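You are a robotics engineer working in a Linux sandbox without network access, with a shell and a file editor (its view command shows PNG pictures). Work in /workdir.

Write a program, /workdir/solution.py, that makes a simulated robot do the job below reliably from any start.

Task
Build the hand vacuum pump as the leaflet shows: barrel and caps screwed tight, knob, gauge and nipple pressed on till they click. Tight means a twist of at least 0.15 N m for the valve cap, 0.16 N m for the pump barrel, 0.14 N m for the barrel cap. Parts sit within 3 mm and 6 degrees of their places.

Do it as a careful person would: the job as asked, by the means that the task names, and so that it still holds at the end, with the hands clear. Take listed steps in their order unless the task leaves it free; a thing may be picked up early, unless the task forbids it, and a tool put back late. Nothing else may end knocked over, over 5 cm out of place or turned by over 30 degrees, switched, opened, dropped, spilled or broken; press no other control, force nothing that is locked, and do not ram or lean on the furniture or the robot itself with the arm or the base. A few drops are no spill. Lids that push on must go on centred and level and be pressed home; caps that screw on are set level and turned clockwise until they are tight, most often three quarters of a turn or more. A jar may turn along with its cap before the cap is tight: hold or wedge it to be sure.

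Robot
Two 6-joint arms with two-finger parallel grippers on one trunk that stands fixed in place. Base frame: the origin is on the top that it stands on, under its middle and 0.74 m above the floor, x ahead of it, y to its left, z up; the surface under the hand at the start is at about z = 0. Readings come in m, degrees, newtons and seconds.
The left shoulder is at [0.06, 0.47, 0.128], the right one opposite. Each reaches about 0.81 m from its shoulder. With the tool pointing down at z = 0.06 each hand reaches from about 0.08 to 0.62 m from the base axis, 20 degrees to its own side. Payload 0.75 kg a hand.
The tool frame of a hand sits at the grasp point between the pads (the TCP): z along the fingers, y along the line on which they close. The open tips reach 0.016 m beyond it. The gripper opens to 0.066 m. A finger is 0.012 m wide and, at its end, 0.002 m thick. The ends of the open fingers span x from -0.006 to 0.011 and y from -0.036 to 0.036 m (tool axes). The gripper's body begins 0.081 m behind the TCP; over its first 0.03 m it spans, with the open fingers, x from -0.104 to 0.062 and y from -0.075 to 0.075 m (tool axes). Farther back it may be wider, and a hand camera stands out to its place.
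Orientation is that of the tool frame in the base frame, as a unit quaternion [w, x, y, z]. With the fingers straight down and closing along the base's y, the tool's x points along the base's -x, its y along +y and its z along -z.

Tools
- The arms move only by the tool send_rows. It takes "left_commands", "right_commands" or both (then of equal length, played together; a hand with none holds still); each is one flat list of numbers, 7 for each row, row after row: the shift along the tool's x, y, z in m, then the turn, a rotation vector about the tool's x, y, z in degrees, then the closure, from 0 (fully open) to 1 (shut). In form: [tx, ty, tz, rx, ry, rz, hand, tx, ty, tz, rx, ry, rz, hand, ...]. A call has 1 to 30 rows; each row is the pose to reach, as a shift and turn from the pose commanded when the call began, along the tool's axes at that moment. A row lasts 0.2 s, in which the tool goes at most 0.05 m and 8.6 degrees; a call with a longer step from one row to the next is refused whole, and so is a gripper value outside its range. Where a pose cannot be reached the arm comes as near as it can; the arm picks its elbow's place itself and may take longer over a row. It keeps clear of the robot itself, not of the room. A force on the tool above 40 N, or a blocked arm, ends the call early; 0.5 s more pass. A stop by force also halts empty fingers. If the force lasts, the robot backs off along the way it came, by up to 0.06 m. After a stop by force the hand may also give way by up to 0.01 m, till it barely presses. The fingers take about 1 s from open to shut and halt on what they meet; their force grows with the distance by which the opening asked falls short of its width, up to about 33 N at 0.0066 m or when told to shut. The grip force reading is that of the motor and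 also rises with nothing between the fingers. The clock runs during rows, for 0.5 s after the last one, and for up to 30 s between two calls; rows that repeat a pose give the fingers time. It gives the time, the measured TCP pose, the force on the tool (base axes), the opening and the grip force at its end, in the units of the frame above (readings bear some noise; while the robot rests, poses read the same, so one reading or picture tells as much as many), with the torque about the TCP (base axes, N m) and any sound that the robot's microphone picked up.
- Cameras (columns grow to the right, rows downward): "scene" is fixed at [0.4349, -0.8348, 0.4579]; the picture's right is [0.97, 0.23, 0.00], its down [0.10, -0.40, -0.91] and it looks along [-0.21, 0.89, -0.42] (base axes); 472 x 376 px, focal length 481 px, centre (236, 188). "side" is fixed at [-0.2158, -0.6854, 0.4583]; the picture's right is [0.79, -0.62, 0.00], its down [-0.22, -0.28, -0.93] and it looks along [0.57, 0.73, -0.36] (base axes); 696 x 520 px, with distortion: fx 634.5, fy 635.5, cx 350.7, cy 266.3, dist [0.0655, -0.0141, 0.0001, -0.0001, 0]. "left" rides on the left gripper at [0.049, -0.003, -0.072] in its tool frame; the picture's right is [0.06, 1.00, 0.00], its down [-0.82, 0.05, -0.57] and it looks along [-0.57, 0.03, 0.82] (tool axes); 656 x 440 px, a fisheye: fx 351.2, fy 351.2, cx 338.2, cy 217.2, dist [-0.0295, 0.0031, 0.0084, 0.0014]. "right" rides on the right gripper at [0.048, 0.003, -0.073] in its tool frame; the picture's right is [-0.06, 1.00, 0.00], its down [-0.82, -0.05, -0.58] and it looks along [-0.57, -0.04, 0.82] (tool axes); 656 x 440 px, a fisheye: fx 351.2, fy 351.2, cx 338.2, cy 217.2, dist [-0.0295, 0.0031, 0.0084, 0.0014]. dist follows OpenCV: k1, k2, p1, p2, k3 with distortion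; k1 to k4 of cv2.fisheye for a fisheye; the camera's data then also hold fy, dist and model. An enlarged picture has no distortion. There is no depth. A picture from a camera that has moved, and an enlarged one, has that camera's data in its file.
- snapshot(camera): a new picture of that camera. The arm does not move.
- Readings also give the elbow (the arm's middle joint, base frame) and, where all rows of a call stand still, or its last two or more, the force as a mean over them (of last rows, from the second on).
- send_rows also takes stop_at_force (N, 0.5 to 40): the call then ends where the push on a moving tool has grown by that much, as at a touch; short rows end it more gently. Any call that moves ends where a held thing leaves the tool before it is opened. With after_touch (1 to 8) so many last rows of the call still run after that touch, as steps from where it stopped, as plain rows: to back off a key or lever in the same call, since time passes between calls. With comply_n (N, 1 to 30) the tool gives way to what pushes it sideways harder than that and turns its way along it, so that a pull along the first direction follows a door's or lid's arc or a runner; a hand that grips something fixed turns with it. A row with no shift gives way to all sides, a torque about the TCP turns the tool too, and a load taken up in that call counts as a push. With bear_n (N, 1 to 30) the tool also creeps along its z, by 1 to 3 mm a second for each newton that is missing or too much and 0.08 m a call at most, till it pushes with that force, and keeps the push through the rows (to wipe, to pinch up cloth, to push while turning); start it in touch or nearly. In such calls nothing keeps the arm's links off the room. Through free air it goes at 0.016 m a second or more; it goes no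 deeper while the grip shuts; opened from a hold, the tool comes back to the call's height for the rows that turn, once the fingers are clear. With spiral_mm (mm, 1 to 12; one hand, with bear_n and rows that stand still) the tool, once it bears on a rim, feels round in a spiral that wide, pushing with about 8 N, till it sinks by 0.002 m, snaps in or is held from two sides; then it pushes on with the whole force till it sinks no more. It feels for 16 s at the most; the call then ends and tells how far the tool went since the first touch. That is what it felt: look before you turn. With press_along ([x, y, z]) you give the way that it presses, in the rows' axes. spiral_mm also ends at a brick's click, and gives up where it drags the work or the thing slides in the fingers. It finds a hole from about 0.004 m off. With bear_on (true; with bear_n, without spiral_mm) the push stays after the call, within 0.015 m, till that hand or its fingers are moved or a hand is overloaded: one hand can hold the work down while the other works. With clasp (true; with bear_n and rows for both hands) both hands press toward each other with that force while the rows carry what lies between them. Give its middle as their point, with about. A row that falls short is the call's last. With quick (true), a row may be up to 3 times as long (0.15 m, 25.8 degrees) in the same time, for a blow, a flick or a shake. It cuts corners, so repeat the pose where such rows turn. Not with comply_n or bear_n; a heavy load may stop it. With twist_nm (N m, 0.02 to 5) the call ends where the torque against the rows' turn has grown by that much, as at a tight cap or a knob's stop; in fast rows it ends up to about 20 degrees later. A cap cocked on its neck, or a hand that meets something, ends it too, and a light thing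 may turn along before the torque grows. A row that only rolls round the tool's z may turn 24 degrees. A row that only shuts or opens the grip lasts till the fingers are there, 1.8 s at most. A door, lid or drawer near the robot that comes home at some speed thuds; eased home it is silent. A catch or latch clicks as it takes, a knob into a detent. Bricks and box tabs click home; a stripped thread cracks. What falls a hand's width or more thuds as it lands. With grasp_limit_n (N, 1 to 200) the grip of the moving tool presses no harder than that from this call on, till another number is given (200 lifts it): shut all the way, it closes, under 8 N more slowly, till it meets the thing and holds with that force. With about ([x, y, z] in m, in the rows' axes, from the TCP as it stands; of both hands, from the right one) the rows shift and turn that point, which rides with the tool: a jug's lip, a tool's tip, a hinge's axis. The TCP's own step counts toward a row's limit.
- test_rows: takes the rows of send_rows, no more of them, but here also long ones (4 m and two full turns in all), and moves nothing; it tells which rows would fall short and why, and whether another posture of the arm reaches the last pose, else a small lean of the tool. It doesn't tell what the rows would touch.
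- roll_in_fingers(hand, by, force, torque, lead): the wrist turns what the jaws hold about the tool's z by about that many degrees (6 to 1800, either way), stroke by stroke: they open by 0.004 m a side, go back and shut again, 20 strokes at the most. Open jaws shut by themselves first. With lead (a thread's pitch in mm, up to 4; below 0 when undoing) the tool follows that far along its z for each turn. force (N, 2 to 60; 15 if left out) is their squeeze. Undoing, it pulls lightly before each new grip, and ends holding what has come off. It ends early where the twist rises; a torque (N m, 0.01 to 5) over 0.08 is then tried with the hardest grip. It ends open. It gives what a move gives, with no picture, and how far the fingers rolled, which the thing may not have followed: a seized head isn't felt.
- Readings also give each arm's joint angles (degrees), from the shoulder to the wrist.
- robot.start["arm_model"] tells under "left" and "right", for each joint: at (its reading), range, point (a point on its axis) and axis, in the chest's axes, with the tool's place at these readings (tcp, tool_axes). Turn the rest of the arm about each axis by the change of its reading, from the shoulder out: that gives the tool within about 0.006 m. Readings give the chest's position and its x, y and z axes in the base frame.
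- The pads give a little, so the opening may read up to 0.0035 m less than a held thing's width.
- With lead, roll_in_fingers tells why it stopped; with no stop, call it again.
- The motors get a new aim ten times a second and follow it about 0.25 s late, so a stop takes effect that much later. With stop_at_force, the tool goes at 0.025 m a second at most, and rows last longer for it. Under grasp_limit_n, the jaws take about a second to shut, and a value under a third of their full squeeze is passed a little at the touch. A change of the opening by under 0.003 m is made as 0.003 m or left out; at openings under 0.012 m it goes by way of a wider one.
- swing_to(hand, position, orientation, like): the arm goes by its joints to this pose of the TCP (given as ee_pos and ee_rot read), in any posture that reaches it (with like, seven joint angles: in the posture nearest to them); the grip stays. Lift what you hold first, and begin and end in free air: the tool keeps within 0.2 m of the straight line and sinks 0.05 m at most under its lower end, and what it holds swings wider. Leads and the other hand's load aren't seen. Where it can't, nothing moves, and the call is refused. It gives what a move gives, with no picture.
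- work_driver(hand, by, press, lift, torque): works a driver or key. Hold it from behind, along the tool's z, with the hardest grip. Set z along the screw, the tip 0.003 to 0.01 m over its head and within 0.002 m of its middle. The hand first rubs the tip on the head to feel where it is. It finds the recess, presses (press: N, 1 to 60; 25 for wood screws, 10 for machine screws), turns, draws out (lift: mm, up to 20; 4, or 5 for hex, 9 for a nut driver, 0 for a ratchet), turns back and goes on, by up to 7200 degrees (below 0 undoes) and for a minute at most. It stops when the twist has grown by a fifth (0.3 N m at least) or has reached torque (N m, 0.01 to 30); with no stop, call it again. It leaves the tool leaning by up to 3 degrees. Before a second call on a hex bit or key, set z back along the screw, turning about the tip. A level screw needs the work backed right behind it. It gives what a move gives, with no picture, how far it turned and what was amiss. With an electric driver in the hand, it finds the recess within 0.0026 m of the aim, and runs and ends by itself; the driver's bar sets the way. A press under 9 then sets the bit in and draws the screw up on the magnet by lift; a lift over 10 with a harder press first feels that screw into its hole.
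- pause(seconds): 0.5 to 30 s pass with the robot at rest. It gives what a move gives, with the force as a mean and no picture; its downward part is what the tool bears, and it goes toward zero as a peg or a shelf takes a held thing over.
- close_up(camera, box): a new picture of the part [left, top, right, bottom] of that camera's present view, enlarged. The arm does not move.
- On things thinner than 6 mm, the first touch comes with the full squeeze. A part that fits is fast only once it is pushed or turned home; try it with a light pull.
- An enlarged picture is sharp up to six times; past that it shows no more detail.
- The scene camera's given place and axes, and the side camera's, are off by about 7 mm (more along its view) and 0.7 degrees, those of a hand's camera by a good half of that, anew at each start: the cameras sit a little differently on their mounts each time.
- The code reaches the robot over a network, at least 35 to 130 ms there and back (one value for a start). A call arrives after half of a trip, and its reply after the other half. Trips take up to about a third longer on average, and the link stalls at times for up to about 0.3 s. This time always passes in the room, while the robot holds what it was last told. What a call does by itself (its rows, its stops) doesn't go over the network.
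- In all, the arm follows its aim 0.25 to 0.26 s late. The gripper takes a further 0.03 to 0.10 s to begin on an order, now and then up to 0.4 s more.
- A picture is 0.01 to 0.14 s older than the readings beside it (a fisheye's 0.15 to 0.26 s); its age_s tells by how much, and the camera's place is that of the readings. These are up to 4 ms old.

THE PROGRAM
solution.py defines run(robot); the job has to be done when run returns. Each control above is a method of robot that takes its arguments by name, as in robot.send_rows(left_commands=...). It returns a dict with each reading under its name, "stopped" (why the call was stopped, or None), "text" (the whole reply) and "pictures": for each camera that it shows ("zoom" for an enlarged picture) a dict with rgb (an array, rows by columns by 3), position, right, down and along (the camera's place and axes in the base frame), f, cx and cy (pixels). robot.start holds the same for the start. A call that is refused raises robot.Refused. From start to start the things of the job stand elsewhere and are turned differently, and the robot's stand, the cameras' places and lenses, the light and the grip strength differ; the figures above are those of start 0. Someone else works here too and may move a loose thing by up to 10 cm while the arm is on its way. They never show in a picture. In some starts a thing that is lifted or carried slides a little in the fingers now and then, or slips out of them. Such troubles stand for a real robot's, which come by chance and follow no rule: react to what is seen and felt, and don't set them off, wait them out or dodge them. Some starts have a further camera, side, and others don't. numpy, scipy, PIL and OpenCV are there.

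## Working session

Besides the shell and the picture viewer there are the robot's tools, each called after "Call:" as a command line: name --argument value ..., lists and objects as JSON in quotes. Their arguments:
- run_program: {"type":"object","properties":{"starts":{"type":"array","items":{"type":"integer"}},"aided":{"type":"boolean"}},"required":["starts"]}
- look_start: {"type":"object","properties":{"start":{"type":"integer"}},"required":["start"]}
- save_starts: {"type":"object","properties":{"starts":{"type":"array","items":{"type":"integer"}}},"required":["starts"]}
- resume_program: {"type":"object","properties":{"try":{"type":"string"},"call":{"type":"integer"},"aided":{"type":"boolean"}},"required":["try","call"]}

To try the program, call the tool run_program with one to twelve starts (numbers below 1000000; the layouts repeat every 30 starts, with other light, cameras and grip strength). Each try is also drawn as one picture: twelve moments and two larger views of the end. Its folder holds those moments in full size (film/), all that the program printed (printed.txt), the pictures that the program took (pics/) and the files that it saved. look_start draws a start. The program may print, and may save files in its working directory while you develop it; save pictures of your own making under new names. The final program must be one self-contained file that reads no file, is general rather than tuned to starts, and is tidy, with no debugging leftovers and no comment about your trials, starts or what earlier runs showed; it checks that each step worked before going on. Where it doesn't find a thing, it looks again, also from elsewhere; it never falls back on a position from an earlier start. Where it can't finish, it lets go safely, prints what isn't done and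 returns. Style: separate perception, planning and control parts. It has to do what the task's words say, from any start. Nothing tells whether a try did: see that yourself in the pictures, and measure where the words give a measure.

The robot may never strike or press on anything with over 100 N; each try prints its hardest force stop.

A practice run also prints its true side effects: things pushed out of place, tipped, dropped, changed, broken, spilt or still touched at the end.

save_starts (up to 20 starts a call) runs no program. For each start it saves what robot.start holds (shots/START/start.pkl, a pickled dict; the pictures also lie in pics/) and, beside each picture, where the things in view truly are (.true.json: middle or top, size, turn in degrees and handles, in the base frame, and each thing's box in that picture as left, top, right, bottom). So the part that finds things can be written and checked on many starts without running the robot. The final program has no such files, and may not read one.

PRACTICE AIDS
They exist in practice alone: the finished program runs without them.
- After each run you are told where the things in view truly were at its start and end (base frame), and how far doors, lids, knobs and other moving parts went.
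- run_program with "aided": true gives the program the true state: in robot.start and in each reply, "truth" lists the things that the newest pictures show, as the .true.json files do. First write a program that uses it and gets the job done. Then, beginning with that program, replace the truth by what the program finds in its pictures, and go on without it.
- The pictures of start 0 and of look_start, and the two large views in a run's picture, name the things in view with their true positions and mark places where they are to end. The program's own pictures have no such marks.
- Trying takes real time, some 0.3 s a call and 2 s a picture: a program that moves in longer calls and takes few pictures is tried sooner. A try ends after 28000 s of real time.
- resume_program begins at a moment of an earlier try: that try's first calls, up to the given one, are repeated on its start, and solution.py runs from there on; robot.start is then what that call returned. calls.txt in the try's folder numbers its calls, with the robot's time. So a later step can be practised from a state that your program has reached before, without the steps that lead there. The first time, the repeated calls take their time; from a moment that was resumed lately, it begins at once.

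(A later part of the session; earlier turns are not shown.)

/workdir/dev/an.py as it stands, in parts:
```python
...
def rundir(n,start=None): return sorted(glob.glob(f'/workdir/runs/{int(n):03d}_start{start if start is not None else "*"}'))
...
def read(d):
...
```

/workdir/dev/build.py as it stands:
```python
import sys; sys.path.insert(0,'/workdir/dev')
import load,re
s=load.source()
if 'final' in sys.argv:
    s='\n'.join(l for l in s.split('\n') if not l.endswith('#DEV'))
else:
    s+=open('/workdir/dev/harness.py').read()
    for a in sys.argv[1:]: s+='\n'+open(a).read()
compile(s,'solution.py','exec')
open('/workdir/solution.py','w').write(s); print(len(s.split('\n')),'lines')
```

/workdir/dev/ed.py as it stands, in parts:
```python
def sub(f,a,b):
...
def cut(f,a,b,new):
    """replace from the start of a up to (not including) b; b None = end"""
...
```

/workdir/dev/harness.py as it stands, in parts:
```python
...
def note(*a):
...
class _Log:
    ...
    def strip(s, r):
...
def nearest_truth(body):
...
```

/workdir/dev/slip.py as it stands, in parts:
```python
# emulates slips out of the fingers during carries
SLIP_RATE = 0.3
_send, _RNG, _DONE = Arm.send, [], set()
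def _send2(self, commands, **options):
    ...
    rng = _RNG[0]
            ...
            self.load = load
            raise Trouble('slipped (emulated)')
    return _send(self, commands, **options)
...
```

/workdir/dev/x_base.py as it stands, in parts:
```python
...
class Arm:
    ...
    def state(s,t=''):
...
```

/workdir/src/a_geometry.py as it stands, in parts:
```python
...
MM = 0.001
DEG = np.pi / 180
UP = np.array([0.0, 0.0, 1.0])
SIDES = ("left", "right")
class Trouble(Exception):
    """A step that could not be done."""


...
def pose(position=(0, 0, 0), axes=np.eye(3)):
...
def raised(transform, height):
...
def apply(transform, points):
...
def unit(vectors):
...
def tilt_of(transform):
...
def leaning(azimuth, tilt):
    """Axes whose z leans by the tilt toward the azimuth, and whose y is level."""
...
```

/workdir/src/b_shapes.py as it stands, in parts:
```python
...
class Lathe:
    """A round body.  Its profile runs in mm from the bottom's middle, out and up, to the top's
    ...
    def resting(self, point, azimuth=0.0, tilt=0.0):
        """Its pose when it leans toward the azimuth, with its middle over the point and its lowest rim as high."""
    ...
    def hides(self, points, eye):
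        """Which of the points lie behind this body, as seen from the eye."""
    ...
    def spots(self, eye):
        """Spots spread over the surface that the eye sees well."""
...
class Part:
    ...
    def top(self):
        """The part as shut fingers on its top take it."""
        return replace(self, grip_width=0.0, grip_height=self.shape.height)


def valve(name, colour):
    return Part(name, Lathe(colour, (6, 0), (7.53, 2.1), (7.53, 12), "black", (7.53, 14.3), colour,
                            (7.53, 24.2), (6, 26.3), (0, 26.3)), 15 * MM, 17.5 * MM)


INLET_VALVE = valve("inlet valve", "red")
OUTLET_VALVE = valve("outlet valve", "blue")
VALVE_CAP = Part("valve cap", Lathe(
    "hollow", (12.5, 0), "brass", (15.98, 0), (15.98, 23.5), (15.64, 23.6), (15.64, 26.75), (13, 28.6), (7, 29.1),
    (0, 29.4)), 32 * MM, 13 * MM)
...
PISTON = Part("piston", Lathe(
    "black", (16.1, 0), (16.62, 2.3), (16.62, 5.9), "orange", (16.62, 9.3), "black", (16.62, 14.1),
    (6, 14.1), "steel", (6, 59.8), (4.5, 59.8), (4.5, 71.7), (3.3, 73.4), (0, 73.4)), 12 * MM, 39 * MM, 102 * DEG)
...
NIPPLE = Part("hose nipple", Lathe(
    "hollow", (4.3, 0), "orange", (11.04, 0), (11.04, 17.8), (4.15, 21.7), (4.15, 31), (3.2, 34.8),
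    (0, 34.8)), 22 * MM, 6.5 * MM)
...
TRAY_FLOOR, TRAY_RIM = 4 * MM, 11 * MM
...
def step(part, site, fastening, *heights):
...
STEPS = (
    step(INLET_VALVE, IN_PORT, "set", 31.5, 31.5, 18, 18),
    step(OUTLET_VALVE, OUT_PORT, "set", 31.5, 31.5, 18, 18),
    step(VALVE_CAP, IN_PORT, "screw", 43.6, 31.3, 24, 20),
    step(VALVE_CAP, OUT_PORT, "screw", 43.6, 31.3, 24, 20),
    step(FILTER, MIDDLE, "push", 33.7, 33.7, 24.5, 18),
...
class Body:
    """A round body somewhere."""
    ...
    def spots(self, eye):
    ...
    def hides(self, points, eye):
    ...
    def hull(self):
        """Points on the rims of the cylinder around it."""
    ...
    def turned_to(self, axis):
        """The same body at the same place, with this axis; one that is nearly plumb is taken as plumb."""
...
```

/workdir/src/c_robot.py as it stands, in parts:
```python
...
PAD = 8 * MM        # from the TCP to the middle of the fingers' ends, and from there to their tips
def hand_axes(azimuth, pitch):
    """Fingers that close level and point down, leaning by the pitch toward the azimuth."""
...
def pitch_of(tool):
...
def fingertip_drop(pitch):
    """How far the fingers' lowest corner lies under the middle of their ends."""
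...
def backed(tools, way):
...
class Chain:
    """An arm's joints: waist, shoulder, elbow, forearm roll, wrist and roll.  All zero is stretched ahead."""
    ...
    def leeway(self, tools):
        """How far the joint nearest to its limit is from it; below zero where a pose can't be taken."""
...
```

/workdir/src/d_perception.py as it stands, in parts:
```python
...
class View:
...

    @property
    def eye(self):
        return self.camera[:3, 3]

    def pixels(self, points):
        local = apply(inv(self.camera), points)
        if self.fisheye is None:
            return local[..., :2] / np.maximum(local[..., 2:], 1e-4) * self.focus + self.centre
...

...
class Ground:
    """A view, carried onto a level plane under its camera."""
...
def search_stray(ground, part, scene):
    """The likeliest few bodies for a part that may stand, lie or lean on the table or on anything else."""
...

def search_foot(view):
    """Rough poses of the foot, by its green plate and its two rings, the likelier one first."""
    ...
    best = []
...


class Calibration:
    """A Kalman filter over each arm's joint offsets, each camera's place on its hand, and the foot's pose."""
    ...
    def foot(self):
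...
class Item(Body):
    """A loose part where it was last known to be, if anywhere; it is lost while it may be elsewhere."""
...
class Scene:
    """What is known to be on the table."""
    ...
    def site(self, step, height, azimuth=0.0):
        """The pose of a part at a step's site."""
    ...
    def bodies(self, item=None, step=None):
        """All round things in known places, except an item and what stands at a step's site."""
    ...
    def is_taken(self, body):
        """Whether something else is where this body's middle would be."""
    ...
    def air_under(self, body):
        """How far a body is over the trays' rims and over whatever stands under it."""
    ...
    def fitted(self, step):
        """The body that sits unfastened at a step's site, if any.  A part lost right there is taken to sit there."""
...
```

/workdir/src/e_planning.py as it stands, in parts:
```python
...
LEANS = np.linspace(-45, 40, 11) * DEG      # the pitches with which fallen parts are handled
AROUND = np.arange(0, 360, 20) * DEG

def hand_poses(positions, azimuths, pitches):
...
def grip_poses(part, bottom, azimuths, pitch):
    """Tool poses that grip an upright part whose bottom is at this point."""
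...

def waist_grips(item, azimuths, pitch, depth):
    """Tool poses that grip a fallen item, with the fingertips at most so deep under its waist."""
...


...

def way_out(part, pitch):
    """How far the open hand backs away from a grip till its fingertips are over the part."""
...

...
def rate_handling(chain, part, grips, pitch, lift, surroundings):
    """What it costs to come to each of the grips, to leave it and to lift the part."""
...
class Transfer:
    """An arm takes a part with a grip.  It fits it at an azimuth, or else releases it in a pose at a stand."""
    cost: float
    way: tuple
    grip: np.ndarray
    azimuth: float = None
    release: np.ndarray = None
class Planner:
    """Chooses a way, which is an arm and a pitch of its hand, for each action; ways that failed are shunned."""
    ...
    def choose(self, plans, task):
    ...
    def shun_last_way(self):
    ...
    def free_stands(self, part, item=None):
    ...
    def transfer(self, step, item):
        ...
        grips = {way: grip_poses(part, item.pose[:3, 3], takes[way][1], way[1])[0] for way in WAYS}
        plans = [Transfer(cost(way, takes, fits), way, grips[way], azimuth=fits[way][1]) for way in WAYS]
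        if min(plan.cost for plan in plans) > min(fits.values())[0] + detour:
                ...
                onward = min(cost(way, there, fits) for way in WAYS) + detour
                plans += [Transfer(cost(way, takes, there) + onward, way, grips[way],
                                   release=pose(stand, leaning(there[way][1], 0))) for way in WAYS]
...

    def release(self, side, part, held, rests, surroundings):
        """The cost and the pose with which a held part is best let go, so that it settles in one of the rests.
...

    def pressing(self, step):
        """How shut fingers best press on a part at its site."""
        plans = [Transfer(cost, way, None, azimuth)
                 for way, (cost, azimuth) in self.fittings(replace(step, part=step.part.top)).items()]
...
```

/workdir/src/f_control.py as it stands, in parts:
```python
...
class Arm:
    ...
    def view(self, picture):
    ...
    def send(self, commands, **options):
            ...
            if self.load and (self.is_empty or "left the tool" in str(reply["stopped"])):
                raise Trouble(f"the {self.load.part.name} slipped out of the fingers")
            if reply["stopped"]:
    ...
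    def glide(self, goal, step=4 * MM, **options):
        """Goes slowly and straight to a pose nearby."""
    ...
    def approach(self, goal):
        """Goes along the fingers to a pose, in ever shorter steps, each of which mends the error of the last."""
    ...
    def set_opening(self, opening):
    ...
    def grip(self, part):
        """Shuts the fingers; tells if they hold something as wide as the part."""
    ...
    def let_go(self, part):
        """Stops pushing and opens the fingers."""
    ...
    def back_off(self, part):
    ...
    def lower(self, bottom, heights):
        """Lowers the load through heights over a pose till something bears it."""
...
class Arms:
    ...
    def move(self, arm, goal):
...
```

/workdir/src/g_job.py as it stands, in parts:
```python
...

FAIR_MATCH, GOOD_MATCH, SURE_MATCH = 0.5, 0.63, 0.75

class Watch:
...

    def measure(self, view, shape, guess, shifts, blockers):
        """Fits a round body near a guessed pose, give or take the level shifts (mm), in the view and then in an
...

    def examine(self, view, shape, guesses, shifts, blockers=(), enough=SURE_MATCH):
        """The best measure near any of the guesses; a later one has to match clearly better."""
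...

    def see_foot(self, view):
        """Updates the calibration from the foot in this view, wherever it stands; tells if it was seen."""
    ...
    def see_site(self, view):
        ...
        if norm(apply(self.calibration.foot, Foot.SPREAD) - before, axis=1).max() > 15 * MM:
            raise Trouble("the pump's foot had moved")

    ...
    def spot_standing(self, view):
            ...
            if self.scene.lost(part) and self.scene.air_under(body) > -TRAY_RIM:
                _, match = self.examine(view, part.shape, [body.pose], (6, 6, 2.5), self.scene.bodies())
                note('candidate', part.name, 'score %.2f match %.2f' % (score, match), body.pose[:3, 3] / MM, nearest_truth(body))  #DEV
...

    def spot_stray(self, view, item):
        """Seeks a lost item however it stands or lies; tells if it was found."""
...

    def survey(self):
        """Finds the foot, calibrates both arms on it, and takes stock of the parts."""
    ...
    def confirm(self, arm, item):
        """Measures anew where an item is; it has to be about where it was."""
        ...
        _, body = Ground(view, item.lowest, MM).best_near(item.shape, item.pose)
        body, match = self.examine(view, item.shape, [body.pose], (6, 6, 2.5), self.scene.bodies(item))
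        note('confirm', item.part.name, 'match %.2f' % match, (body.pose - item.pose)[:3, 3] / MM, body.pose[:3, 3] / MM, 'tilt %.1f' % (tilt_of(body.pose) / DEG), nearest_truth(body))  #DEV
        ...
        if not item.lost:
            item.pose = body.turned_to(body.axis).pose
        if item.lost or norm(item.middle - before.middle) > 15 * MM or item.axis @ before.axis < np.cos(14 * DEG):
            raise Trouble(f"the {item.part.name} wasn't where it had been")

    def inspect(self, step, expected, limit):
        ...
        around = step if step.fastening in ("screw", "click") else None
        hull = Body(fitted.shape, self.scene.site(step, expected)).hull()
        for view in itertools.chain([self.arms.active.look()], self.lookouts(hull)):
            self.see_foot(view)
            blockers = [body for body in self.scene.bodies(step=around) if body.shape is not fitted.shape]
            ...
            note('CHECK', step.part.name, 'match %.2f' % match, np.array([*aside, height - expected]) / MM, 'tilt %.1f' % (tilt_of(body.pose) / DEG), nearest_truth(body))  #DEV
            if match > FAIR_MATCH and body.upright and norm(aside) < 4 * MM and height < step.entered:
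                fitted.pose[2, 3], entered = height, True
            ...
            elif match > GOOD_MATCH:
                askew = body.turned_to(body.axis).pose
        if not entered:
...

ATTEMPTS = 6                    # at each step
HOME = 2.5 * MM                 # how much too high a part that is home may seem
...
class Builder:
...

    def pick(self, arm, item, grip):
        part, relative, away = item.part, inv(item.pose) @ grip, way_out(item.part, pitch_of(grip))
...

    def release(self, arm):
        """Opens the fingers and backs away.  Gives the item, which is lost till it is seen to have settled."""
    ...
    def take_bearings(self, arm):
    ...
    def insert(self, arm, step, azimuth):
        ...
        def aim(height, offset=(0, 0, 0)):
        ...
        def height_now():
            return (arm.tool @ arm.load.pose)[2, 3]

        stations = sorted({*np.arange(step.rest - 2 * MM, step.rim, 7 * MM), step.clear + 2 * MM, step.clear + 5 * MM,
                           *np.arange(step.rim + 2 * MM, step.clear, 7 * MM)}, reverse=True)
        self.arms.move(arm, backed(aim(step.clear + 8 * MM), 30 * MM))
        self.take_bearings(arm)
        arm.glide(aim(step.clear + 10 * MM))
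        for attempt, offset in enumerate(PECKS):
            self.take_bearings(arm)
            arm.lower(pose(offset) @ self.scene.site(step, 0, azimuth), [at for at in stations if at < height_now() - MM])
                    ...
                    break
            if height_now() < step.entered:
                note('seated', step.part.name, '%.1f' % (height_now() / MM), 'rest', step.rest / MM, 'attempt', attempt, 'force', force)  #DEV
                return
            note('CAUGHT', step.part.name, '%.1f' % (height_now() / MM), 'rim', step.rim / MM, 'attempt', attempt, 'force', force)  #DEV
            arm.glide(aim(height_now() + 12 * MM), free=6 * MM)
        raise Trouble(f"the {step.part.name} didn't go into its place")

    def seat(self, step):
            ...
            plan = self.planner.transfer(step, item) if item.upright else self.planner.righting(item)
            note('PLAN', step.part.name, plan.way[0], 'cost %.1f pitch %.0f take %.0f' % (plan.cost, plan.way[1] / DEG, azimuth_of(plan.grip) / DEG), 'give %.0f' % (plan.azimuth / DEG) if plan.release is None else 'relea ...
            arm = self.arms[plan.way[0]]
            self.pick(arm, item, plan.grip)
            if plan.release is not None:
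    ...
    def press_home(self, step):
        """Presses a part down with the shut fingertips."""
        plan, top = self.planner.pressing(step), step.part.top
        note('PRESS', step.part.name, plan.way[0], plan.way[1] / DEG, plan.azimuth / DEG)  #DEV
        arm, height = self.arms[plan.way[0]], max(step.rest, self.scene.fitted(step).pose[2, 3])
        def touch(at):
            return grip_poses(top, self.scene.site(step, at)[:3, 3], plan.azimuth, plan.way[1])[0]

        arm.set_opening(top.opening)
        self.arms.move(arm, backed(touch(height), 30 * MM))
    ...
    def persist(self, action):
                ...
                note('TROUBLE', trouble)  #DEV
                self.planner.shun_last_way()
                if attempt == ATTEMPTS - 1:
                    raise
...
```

View /workdir/dev/img/a.png

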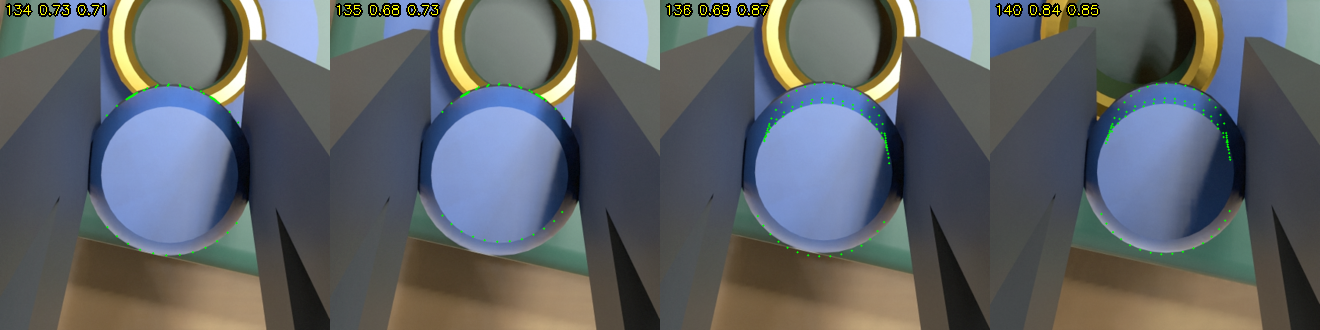

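```bash
cd /workdir/dev; cat > /tmp/edit3.py <<'EOF'
from ed import *
G,P,S='g_job.py','e_planning.py','b_shapes.py'
sub('a_geometry.py','''    """A step that could not be done."""
''','''    """Something could not be done in the way it was tried."""


class Surprise(Trouble):
    """Something has moved or slipped."""
''')
sub('f_control.py','raise Trouble(f"the {self.load.part.name} slipped','raise Surprise(f"the {self.load.part.name} slipped')
cut(S,'''    @property
    def waist(self):''','''    @property
    def opening''','''    @property
    def waists(self):
        """How far from its bottom it may be gripped when it has fallen over, the best place first."""
        best = min(self.grip_height + 11 * MM, 0.65 * self.shape.height)
        return (best, best + 15 * MM, best - 25 * MM) if self.grip_height > 45 * MM else (best,)

''')
sub(S,'''        return replace(self, grip_width=0.0, grip_height=self.shape.height)
''','''        return replace(self, grip_width=0.0, grip_height=self.shape.height)

    @property
    def ends(self):
        """The part as the fingers take it by its ends when it has fallen over."""
        length, radius = self.shape.height, self.shape.radius
        span = length * np.sin(self.lying) / 2 + radius * abs(np.cos(self.lying))
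        shape = Lathe("steel", *np.array([(span, 0), (span, 2 * radius), (0, 2 * radius)]) / MM)
        return Part(self.name, shape, length, max(3.5 * MM, radius - 9 * MM))
''')
sub(S,'''    @property
    def upright(self):''','''    @property
    def azimuth(self):
        """The way toward which it leans."""
        return np.arctan2(self.axis[1], self.axis[0])

    @property
    def upright(self):''')
sub(P,'AROUND = np.arange(0, 360, 20) * DEG','AROUND = np.arange(0, 360, 18) * DEG')
cut(P,'def waist_grips','def way_out','''def fallen_grips(item, along, azimuths, pitch, depth):
    """Tool poses that grip a fallen item so far along its axis, with the fingertips at most so deep under that."""
    x, y, z = apply(item.pose, UP * along)
    tips = max(z - depth, item.lowest + 3.5 * MM)
    return backed(hand_poses((x, y, tips + fingertip_drop(pitch)), azimuths, pitch), PAD)


def held_pose(tool, item):
    """How an item sits in fingers that shut on it at this tool pose: midway, and along their pads or square to them."""
    local = Body(item.shape, inv(tool) @ item.pose)
    axes = hand_axes(0, np.arctan2(-local.axis[0], -local.axis[2])).T
    if abs(local.axis[1]) > 0.7:
        axes = leaning(np.sign(local.axis[1]) * np.pi / 2, np.pi / 2)
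    return pose(local.middle * [1, 0, 1] - axes[:, 2] * item.shape.height / 2, axes)


''')
sub(P,'''    """An arm takes a part with a grip.  It fits it at an azimuth, or else releases it in a pose at a stand."""
    cost: float
    way: tuple
    grip: np.ndarray
''','''    """An arm takes a part, or its ends, with a grip.  It fits it at an azimuth, or else releases it in a pose."""
    cost: float
    way: tuple
    part: Part
    grip: np.ndarray
''')
sub(P,'Transfer(cost(way, takes, fits), way, grips[way], azimuth','Transfer(cost(way, takes, fits), way, part, grips[way], azimuth')
sub(P,'+ onward, way, grips[way],','+ onward, way, part, grips[way],')
sub(P,'Transfer(cost, way, None, azimuth)','Transfer(cost, way, step.part.top, None, azimuth)')
cut(P,'    def release(self, side, part, held','    def pressing','''    def release(self, side, load, rests):
        """The cost and the pose with which a load is best let go, so that it settles in one of the rests.
        Each is a stand, a tilt and the further costs for leaning toward the azimuths around."""
        options, surroundings = [(np.inf, None)], self.scene.surroundings()
        pitches = np.linspace(LEANS[0], LEANS[-1], 35)
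        tilts = np.arccos(np.clip((hand_axes(0, pitches) @ load.axis)[:, 2], -1, 1))
        for stand, tilt, onward in rests:
            miss, pitch = min(zip(abs(tilts - tilt) + 0.01 * abs(pitches), pitches))
            if miss < 18 * DEG:
                body = Body(load.shape, pose(axes=hand_axes(0, pitch)) @ load.pose)
                grounded = pose(-body.middle * [1, 1, 0] - UP * body.lowest) @ body.pose
                poses = np.array([pose(stand, leaning(azimuth - body.azimuth, 0)) @ grounded for azimuth in AROUND])
                tools = poses @ inv(load.pose)
                short = max(0, stand[2] + 3.5 * MM + fingertip_drop(pitch) - apply(tools[0], UP * PAD)[2])
                costs = rate_handling(self.chains[side], load.part, raised(tools, short), pitch, 25 * MM, surroundings)
                costs += onward + (miss / (13 * DEG)) ** 2 + (short / (8 * MM)) ** 2
                options.append((costs.min(), poses[costs.argmin()]))
        return min(options, key=lambda option: option[0])

    def rests(self, part, item=None):
        """Where a part may be put: upright, or lying so that a second move can stand it up."""
        surroundings = self.scene.surroundings(item)
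        for stand in self.free_stands(part, item):
            lying = [Body(part.shape, part.shape.resting(stand, azimuth, part.lying)) for azimuth in AROUND]
            onward = [rate_handling(chain, part, np.vstack([fallen_grips(body, part.waists[0], body.azimuth + turn, pitch,
                                                                         9 * MM) for body in lying]),
                                    pitch, 25 * MM, surroundings)
                      for chain in self.chains.values() for turn, pitch in ((0, LEANS[0]), (np.pi, LEANS[-1]))]
            yield from ((stand, 0, 0), (stand, part.lying, 2 + np.min(onward, axis=0)))

    def takes(self, item):
        """The ways to take a fallen item: by its waist, or by its ends if it is short."""
        part, surroundings = item.part, self.scene.surroundings(item)
        azimuths = AROUND if item.axis[2] < -0.99 else item.azimuth + np.array([0, np.pi])
        holds = [(part, along, azimuths, depth, (9 - depth / MM) / 10 + 0.5 * rank)
                 for rank, along in enumerate(part.waists) for depth in np.array([9, 5, 1.5]) * MM]
        if abs(item.axis[2]) < 0.6 and part.shape.height < 50 * MM:
            holds.append((part.ends, part.shape.height / 2, azimuths + np.pi / 2, 9 * MM, 0.5))
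        for (hold, along, azimuths, depth, extra), side, pitch in itertools.product(holds, SIDES, LEANS):
            grips = fallen_grips(item, along, azimuths, pitch, depth)
            costs = rate_handling(self.chains[side], hold, grips, pitch, 25 * MM, surroundings) + extra + 0.2 * pitch ** 2
            yield from (Transfer(costs[k], (side, pitch), hold, grips[k]) for k in costs.argsort()[:2])

    def righting(self, item):
        """The next move of a fallen item toward standing upright, by a change of the hand's pitch."""
        rests, plans = list(self.rests(item.part, item)), []
        for take in sorted(self.takes(item), key=lambda take: take.cost)[:60]:
            if take.cost < min([plan.cost + self.failures[plan.way] for plan in plans], default=np.inf):
                load = replace(item, pose=held_pose(take.grip, item))
                cost, release = self.release(take.way[0], load, rests, self.scene.surroundings(item))
                plans.append(replace(take, cost=take.cost + cost, release=release))
        return self.choose(plans, f"stand the {item.part.name} up")

    def putting_back(self, side, load):
        _, release = self.release(side, load, self.rests(load.part), self.scene.surroundings())
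        if release is None:
            raise Trouble(f"there is no room to put the {load.part.name} down")
        return release

''')
sub(P,'def release(self, side, load, rests):','def release(self, side, load, rests, surroundings):')
sub(P,'''        options, surroundings = [(np.inf, None)], self.scene.surroundings()
        pitches = np.linspace(LEANS[0], LEANS[-1], 35)
''','''        options, pitches = [(np.inf, None)], np.linspace(LEANS[0], LEANS[-1], 35)
''')
# looking
sub(G,'FAIR_MATCH, GOOD_MATCH, SURE_MATCH = 0.5, 0.63, 0.75','FAIR_MATCH, GOOD_MATCH = 0.5, 0.63')
sub(G,'def measure(self, view, shape, guess, shifts, blockers):','def measure(self, view, shape, guess, shifts, blockers=()):')
cut(G,'    def examine(self','    def see_foot','''    def examine(self, view, shape, guesses, shifts, blockers=()):
        """Measures near one guess after the other till it matches well; a later one has to match clearly better."""
        best, best_match = self.measure(view, shape, guesses[0], shifts, blockers)
        for guess in guesses[1:]:
            if best_match < GOOD_MATCH:
                body, match = self.measure(view, shape, guess, shifts, blockers)
                note('    other guess %.2f against %.2f' % (match, best_match), (body.middle - best.middle) / MM)  #DEV
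                if match > best_match + 0.12:
                    best, best_match = body, match
        return best, best_match

''')
sub(G,'''self.examine(view, part.shape, [body.pose], (6, 6, 2.5), self.scene.bodies())''','''self.measure(view, part.shape, body.pose, (6, 6, 2.5), self.scene.bodies())''')
sub(G,'''self.examine(view, item.shape, [body.pose], (6, 6, 2.5), self.scene.bodies(item))''','''self.measure(view, item.shape, body.pose, (6, 6, 2.5), self.scene.bodies(item))''')
cut(G,'    def spot_stray','    def survey','''    def is_illusion(self, view, body):
        """Whether a body would be inside something, or would hide something that is in plain sight."""
        return self.scene.is_taken(body) or any(
            body.hides(other.spots(view.eye).points, view.eye).mean() > 0.5
            and self.measure(view, other.shape, other.pose, (6, 6, 2.5))[1] > GOOD_MATCH for other in self.scene.bodies())

    def spot_stray(self, view, item):
        """Seeks a lost item however it stands or lies; tells if it was found."""
        found = []
        for rough in search_stray(Ground(view, TRAY_FLOOR, MM), item.part, self.scene):
            for axis in (rough.axis, -rough.axis):
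                body, match = self.measure(view, item.shape, rough.turned_to(axis).pose, (6, 6, 5), self.scene.bodies())
                if match > FAIR_MATCH: note('stray', item.part.name, 'match %.2f' % match, body.middle / MM, body.axis, nearest_truth(body))  #DEV
                if match > GOOD_MATCH:
                    found.append((match + 0.03 * axis[2], body))
        for _, body in sorted(found, key=lambda entry: -entry[0]):
            if not self.is_illusion(view, body):
                item.pose, item.lost = plausible_pose(body, view), False
                return True
            note('illusion', body.middle / MM)  #DEV
        return False

''')
sub('d_perception.py','''def search_foot(view):''','''def plausible_pose(body, view):
    """The pose of a body that was measured in a view: plumb if nearly so, and no farther off than the table."""
    body, sight = body.turned_to(body.axis), view.eye - body.middle
    return pose(sight * max(0, -body.lowest) / sight[2]) @ body.pose


def search_foot(view):''')
sub(G,'''            item.pose = body.turned_to(body.axis).pose
        if item.lost or''','''            item.pose = plausible_pose(body, view)
        if item.lost or''')
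sub(G,'askew = body.turned_to(body.axis).pose','askew = plausible_pose(body, view)')
sub(G,'''raise Trouble(f"the {item.part.name} wasn't where''','''raise Surprise(f"the {item.part.name} wasn't where''')
sub(G,'''raise Trouble("the pump's foot had moved")''','''raise Surprise("the pump's foot had moved")''')
sub(G,'''        hull = Body(fitted.shape, self.scene.site(step, expected)).hull()
''','''        hull = Body(fitted.shape, self.scene.site(step, expected)).hull()
        convincing = FAIR_MATCH if step.part is PISTON else GOOD_MATCH      # only the piston's rod shows
''')
sub(G,'if match > FAIR_MATCH and body.upright and norm','if match > convincing and body.upright and norm')
# job
sub(G,'ATTEMPTS = 6 ','ATTEMPTS = 8 ')
cut(G,'    def pick(self, arm, item, grip):','    def release(self, arm):','''    def pick(self, arm, item, plan):
        relative, away = inv(item.pose) @ plan.grip, way_out(plan.part, pitch_of(plan.grip))
        arm.set_opening(plan.part.opening)
        self.arms.move(arm, backed(plan.grip, away + 30 * MM))
        self.watch.confirm(arm, item)
        arm.glide(backed(item.pose @ relative, away + 10 * MM))
        self.watch.confirm(arm, item)
        arm.approach(item.pose @ relative)
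        if not arm.grip(plan.part):
            item.lost = True
            arm.let_go(plan.part)
            arm.back_off(plan.part)
            raise Trouble(f"the {item.part.name} wasn't gripped")
        note('gripped', item.part.name, '%.1f' % (arm.opening / MM))  #DEV
        self.scene.items.remove(item)
        arm.load = replace(item, pose=held_pose(arm.tool, item))
        arm.glide(raised(arm.tool, 21 * MM + max(0, -self.scene.air_under(item))))

''')
sub(G,'self.pick(arm, item, plan.grip)','self.pick(arm, item, plan)')
sub(G,"""'give %.0f' % (plan.azimuth / DEG) if""","""'ENDS' * (plan.part is not step.part), 'give %.0f' % (plan.azimuth / DEG) if""")
sub(G,'''            return (arm.tool @ arm.load.pose)[2, 3]

''','''            return (arm.tool @ arm.load.pose)[2, 3]

        def is_over_site():
            return norm((arm.tool - aim(0))[:2, 3]) < 4.5 * MM

''')
sub(G,'''            if height_now() < step.entered:
                note(''','''            if height_now() < step.entered and is_over_site():
                note(''')
sub(G,'''            arm.glide(aim(height_now() + 12 * MM), free=6 * MM)
''','''            arm.glide(aim(max(height_now(), step.rim - 4 * MM) + 12 * MM), free=6 * MM)
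''')
sub(G,'''            self.take_bearings(arm)
            arm.lower(pose(offset)''','''            self.take_bearings(arm)
            if arm.chain.leeway(aim(step.rest)) < 0:
                break
            arm.lower(pose(offset)''')
sub(G,'''                self.planner.shun_last_way()
''','''                if not isinstance(trouble, Surprise):
                    self.planner.shun_last_way()
''')
sub(G,'''        plan, top = self.planner.pressing(step), step.part.top
''','''        plan = self.planner.pressing(step)
''')
sub(G,'grip_poses(top, self','grip_poses(plan.part, self')
sub(G,'arm.set_opening(top.opening)','arm.set_opening(plan.part.opening)')
EOF
PYTHONPATH=. python3 /tmp/edit3.py; sed -i "s/raise Trouble('slipped (emulated)')/raise Surprise('slipped (emulated)')/" slip.py
cat > rp.py <<'EOF'
# replays righting from the true end state of a run
from an import *
import time
PARTS={s.part.name:s.part for s in STEPS}
def scene_from(d, done):
    L,T=read(d); start=L[0][2]
    chains={s:Chain(start,s) for s in SIDES}; cal=Calibration(chains); sc=Scene(cal); sc.items=[]
    first,last={}, {}
    for n,k,r in L:
        ts=[t for t in r.get('truth',[]) or [] if t['name'] in PARTS or t['name']=='pump foot']
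        for t in ts:
            if n=='start' or len(first)<40: first.setdefault((t['name'],round(t['centre'][1],1)),t)
        for name in {t['name'] for t in ts}: last[name]=[t for t in ts if t['name']==name]
    f=last['pump foot'][0]; cal.state[24:]=[*f['centre'][:2],f['yaw']*DEG]; cal.covariance[24:,24:]*=1e-6
    for st in STEPS[:done]: sc.foot.bodies.append(Body(st.part.shape,pose(st.site+UP*st.home)))
    for name,ts in last.items():
        for t in ts:
            if name in PARTS and t['tilt']<5 and norm(np.array(t['centre'][:2])-f['centre'][:2])>0.1:
                sc.items.append(Item(PARTS[name].shape,pose(np.array(t['centre'])-UP*PARTS[name].shape.height/2),PARTS[name]))
    sc.stands=[np.array([*t['centre'][:2],0.004]) for t in first.values() if t['name'] in PARTS and t['centre'][2]<0.05 and norm(np.array(t['centre'][:2])-f['centre'][:2])>0.1]
    return sc
if __name__=='__main__':
  for start,done,part,mid,axis in [(104,3,VALVE_CAP,(294,261,20),(-.42,.91,0)),(111,3,VALVE_CAP,(414,192,20),(.41,.9,0)),(107,10,NIPPLE,(383,-105,29),(.96,.28,0))]:
    sc=scene_from(rundir(31,start)[0],done)
    it=Item(part.shape,pose(np.array(mid)*MM-UP*part.shape.height/2),part).turned_to(unit(np.array(axis,float))); sc.items.append(it)
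    pl=Planner(sc,None); t=time.time()
    try:
        p=pl.righting(it); print(start,p.way[0],p.way[1]/DEG,'cost',p.cost,p.part is part,p.release[:3,3]/MM,tilt_of(p.release)/DEG, time.time()-t)
        print('  held',held_pose(p.grip,it)[:3,2:].T, 'tool pitch', pitch_of(p.release@inv(held_pose(p.grip,it)))/DEG)
    except Trouble as e: print(start,e, sorted(t.cost for t in pl.takes(it))[:3], len(pl.free_stands(part,it)))
EOF
OMP_NUM_THREADS=1 python3 rp.py
```

```text
104 left 14.500000000000002 cost 2.526104654335645 False [ 324.02  261.46   19.98] 90.00000000000001 2.9389612674713135
  held [[ 0.00 -1.00  0.00]
 [ 0.00  0.01  0.01]] tool pitch 6.3611093629270335e-15
111 left 14.500000000000002 cost 2.551380050061839 False [ 342.02   83.46   19.98] 90.00000000000001 1.3732283115386963
  held [[ 0.00  1.00  0.00]
 [ 0.00 -0.01  0.01]] tool pitch 6.3611093629270335e-15
107 right -28.0 cost 4.484728143307362 False [ 202.60 -232.00   15.04] 90.00000000000001 2.0930662155151367
  held [[ 0.00  1.00  0.00]
 [-0.00 -0.02  0.01]] tool pitch 6.3611093629270335e-15
```

```bash
cd /workdir; sed -i 's/^SLIP_RATE = 0.3/SLIP_RATE = 0.35/' dev/slip.py; python3 dev/build.py dev/slip.py; python3 dev/undef.py; cat > dev/res.py <<'EOF'
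# one line per start: outcome from the notes and the last truth
import sys,glob,pickle,re
for d in sorted(glob.glob('/workdir/runs/%03d_start*'%int(sys.argv[1])),key=lambda d:int(d.split('start')[1])):
    n=open(d+'/notes.txt').read(); p=open(d+'/printed.txt').read().strip()
    tr=re.findall(r'TROUBLE (.*)',n)
    print(d.split('_')[1],'slips',n.count('SLIP'),'caught',n.count('CAUGHT'),'troubles',len(tr),'|',p[:110],'|',re.findall(r'sim (\S+)',n))
    for t in dict.fromkeys(tr):
        if 'emulated' not in t: print('     ',tr.count(t),t)
EOF
```

```text
2109 lines
undefined set()
unused ['truth']
unused names ['_']
```

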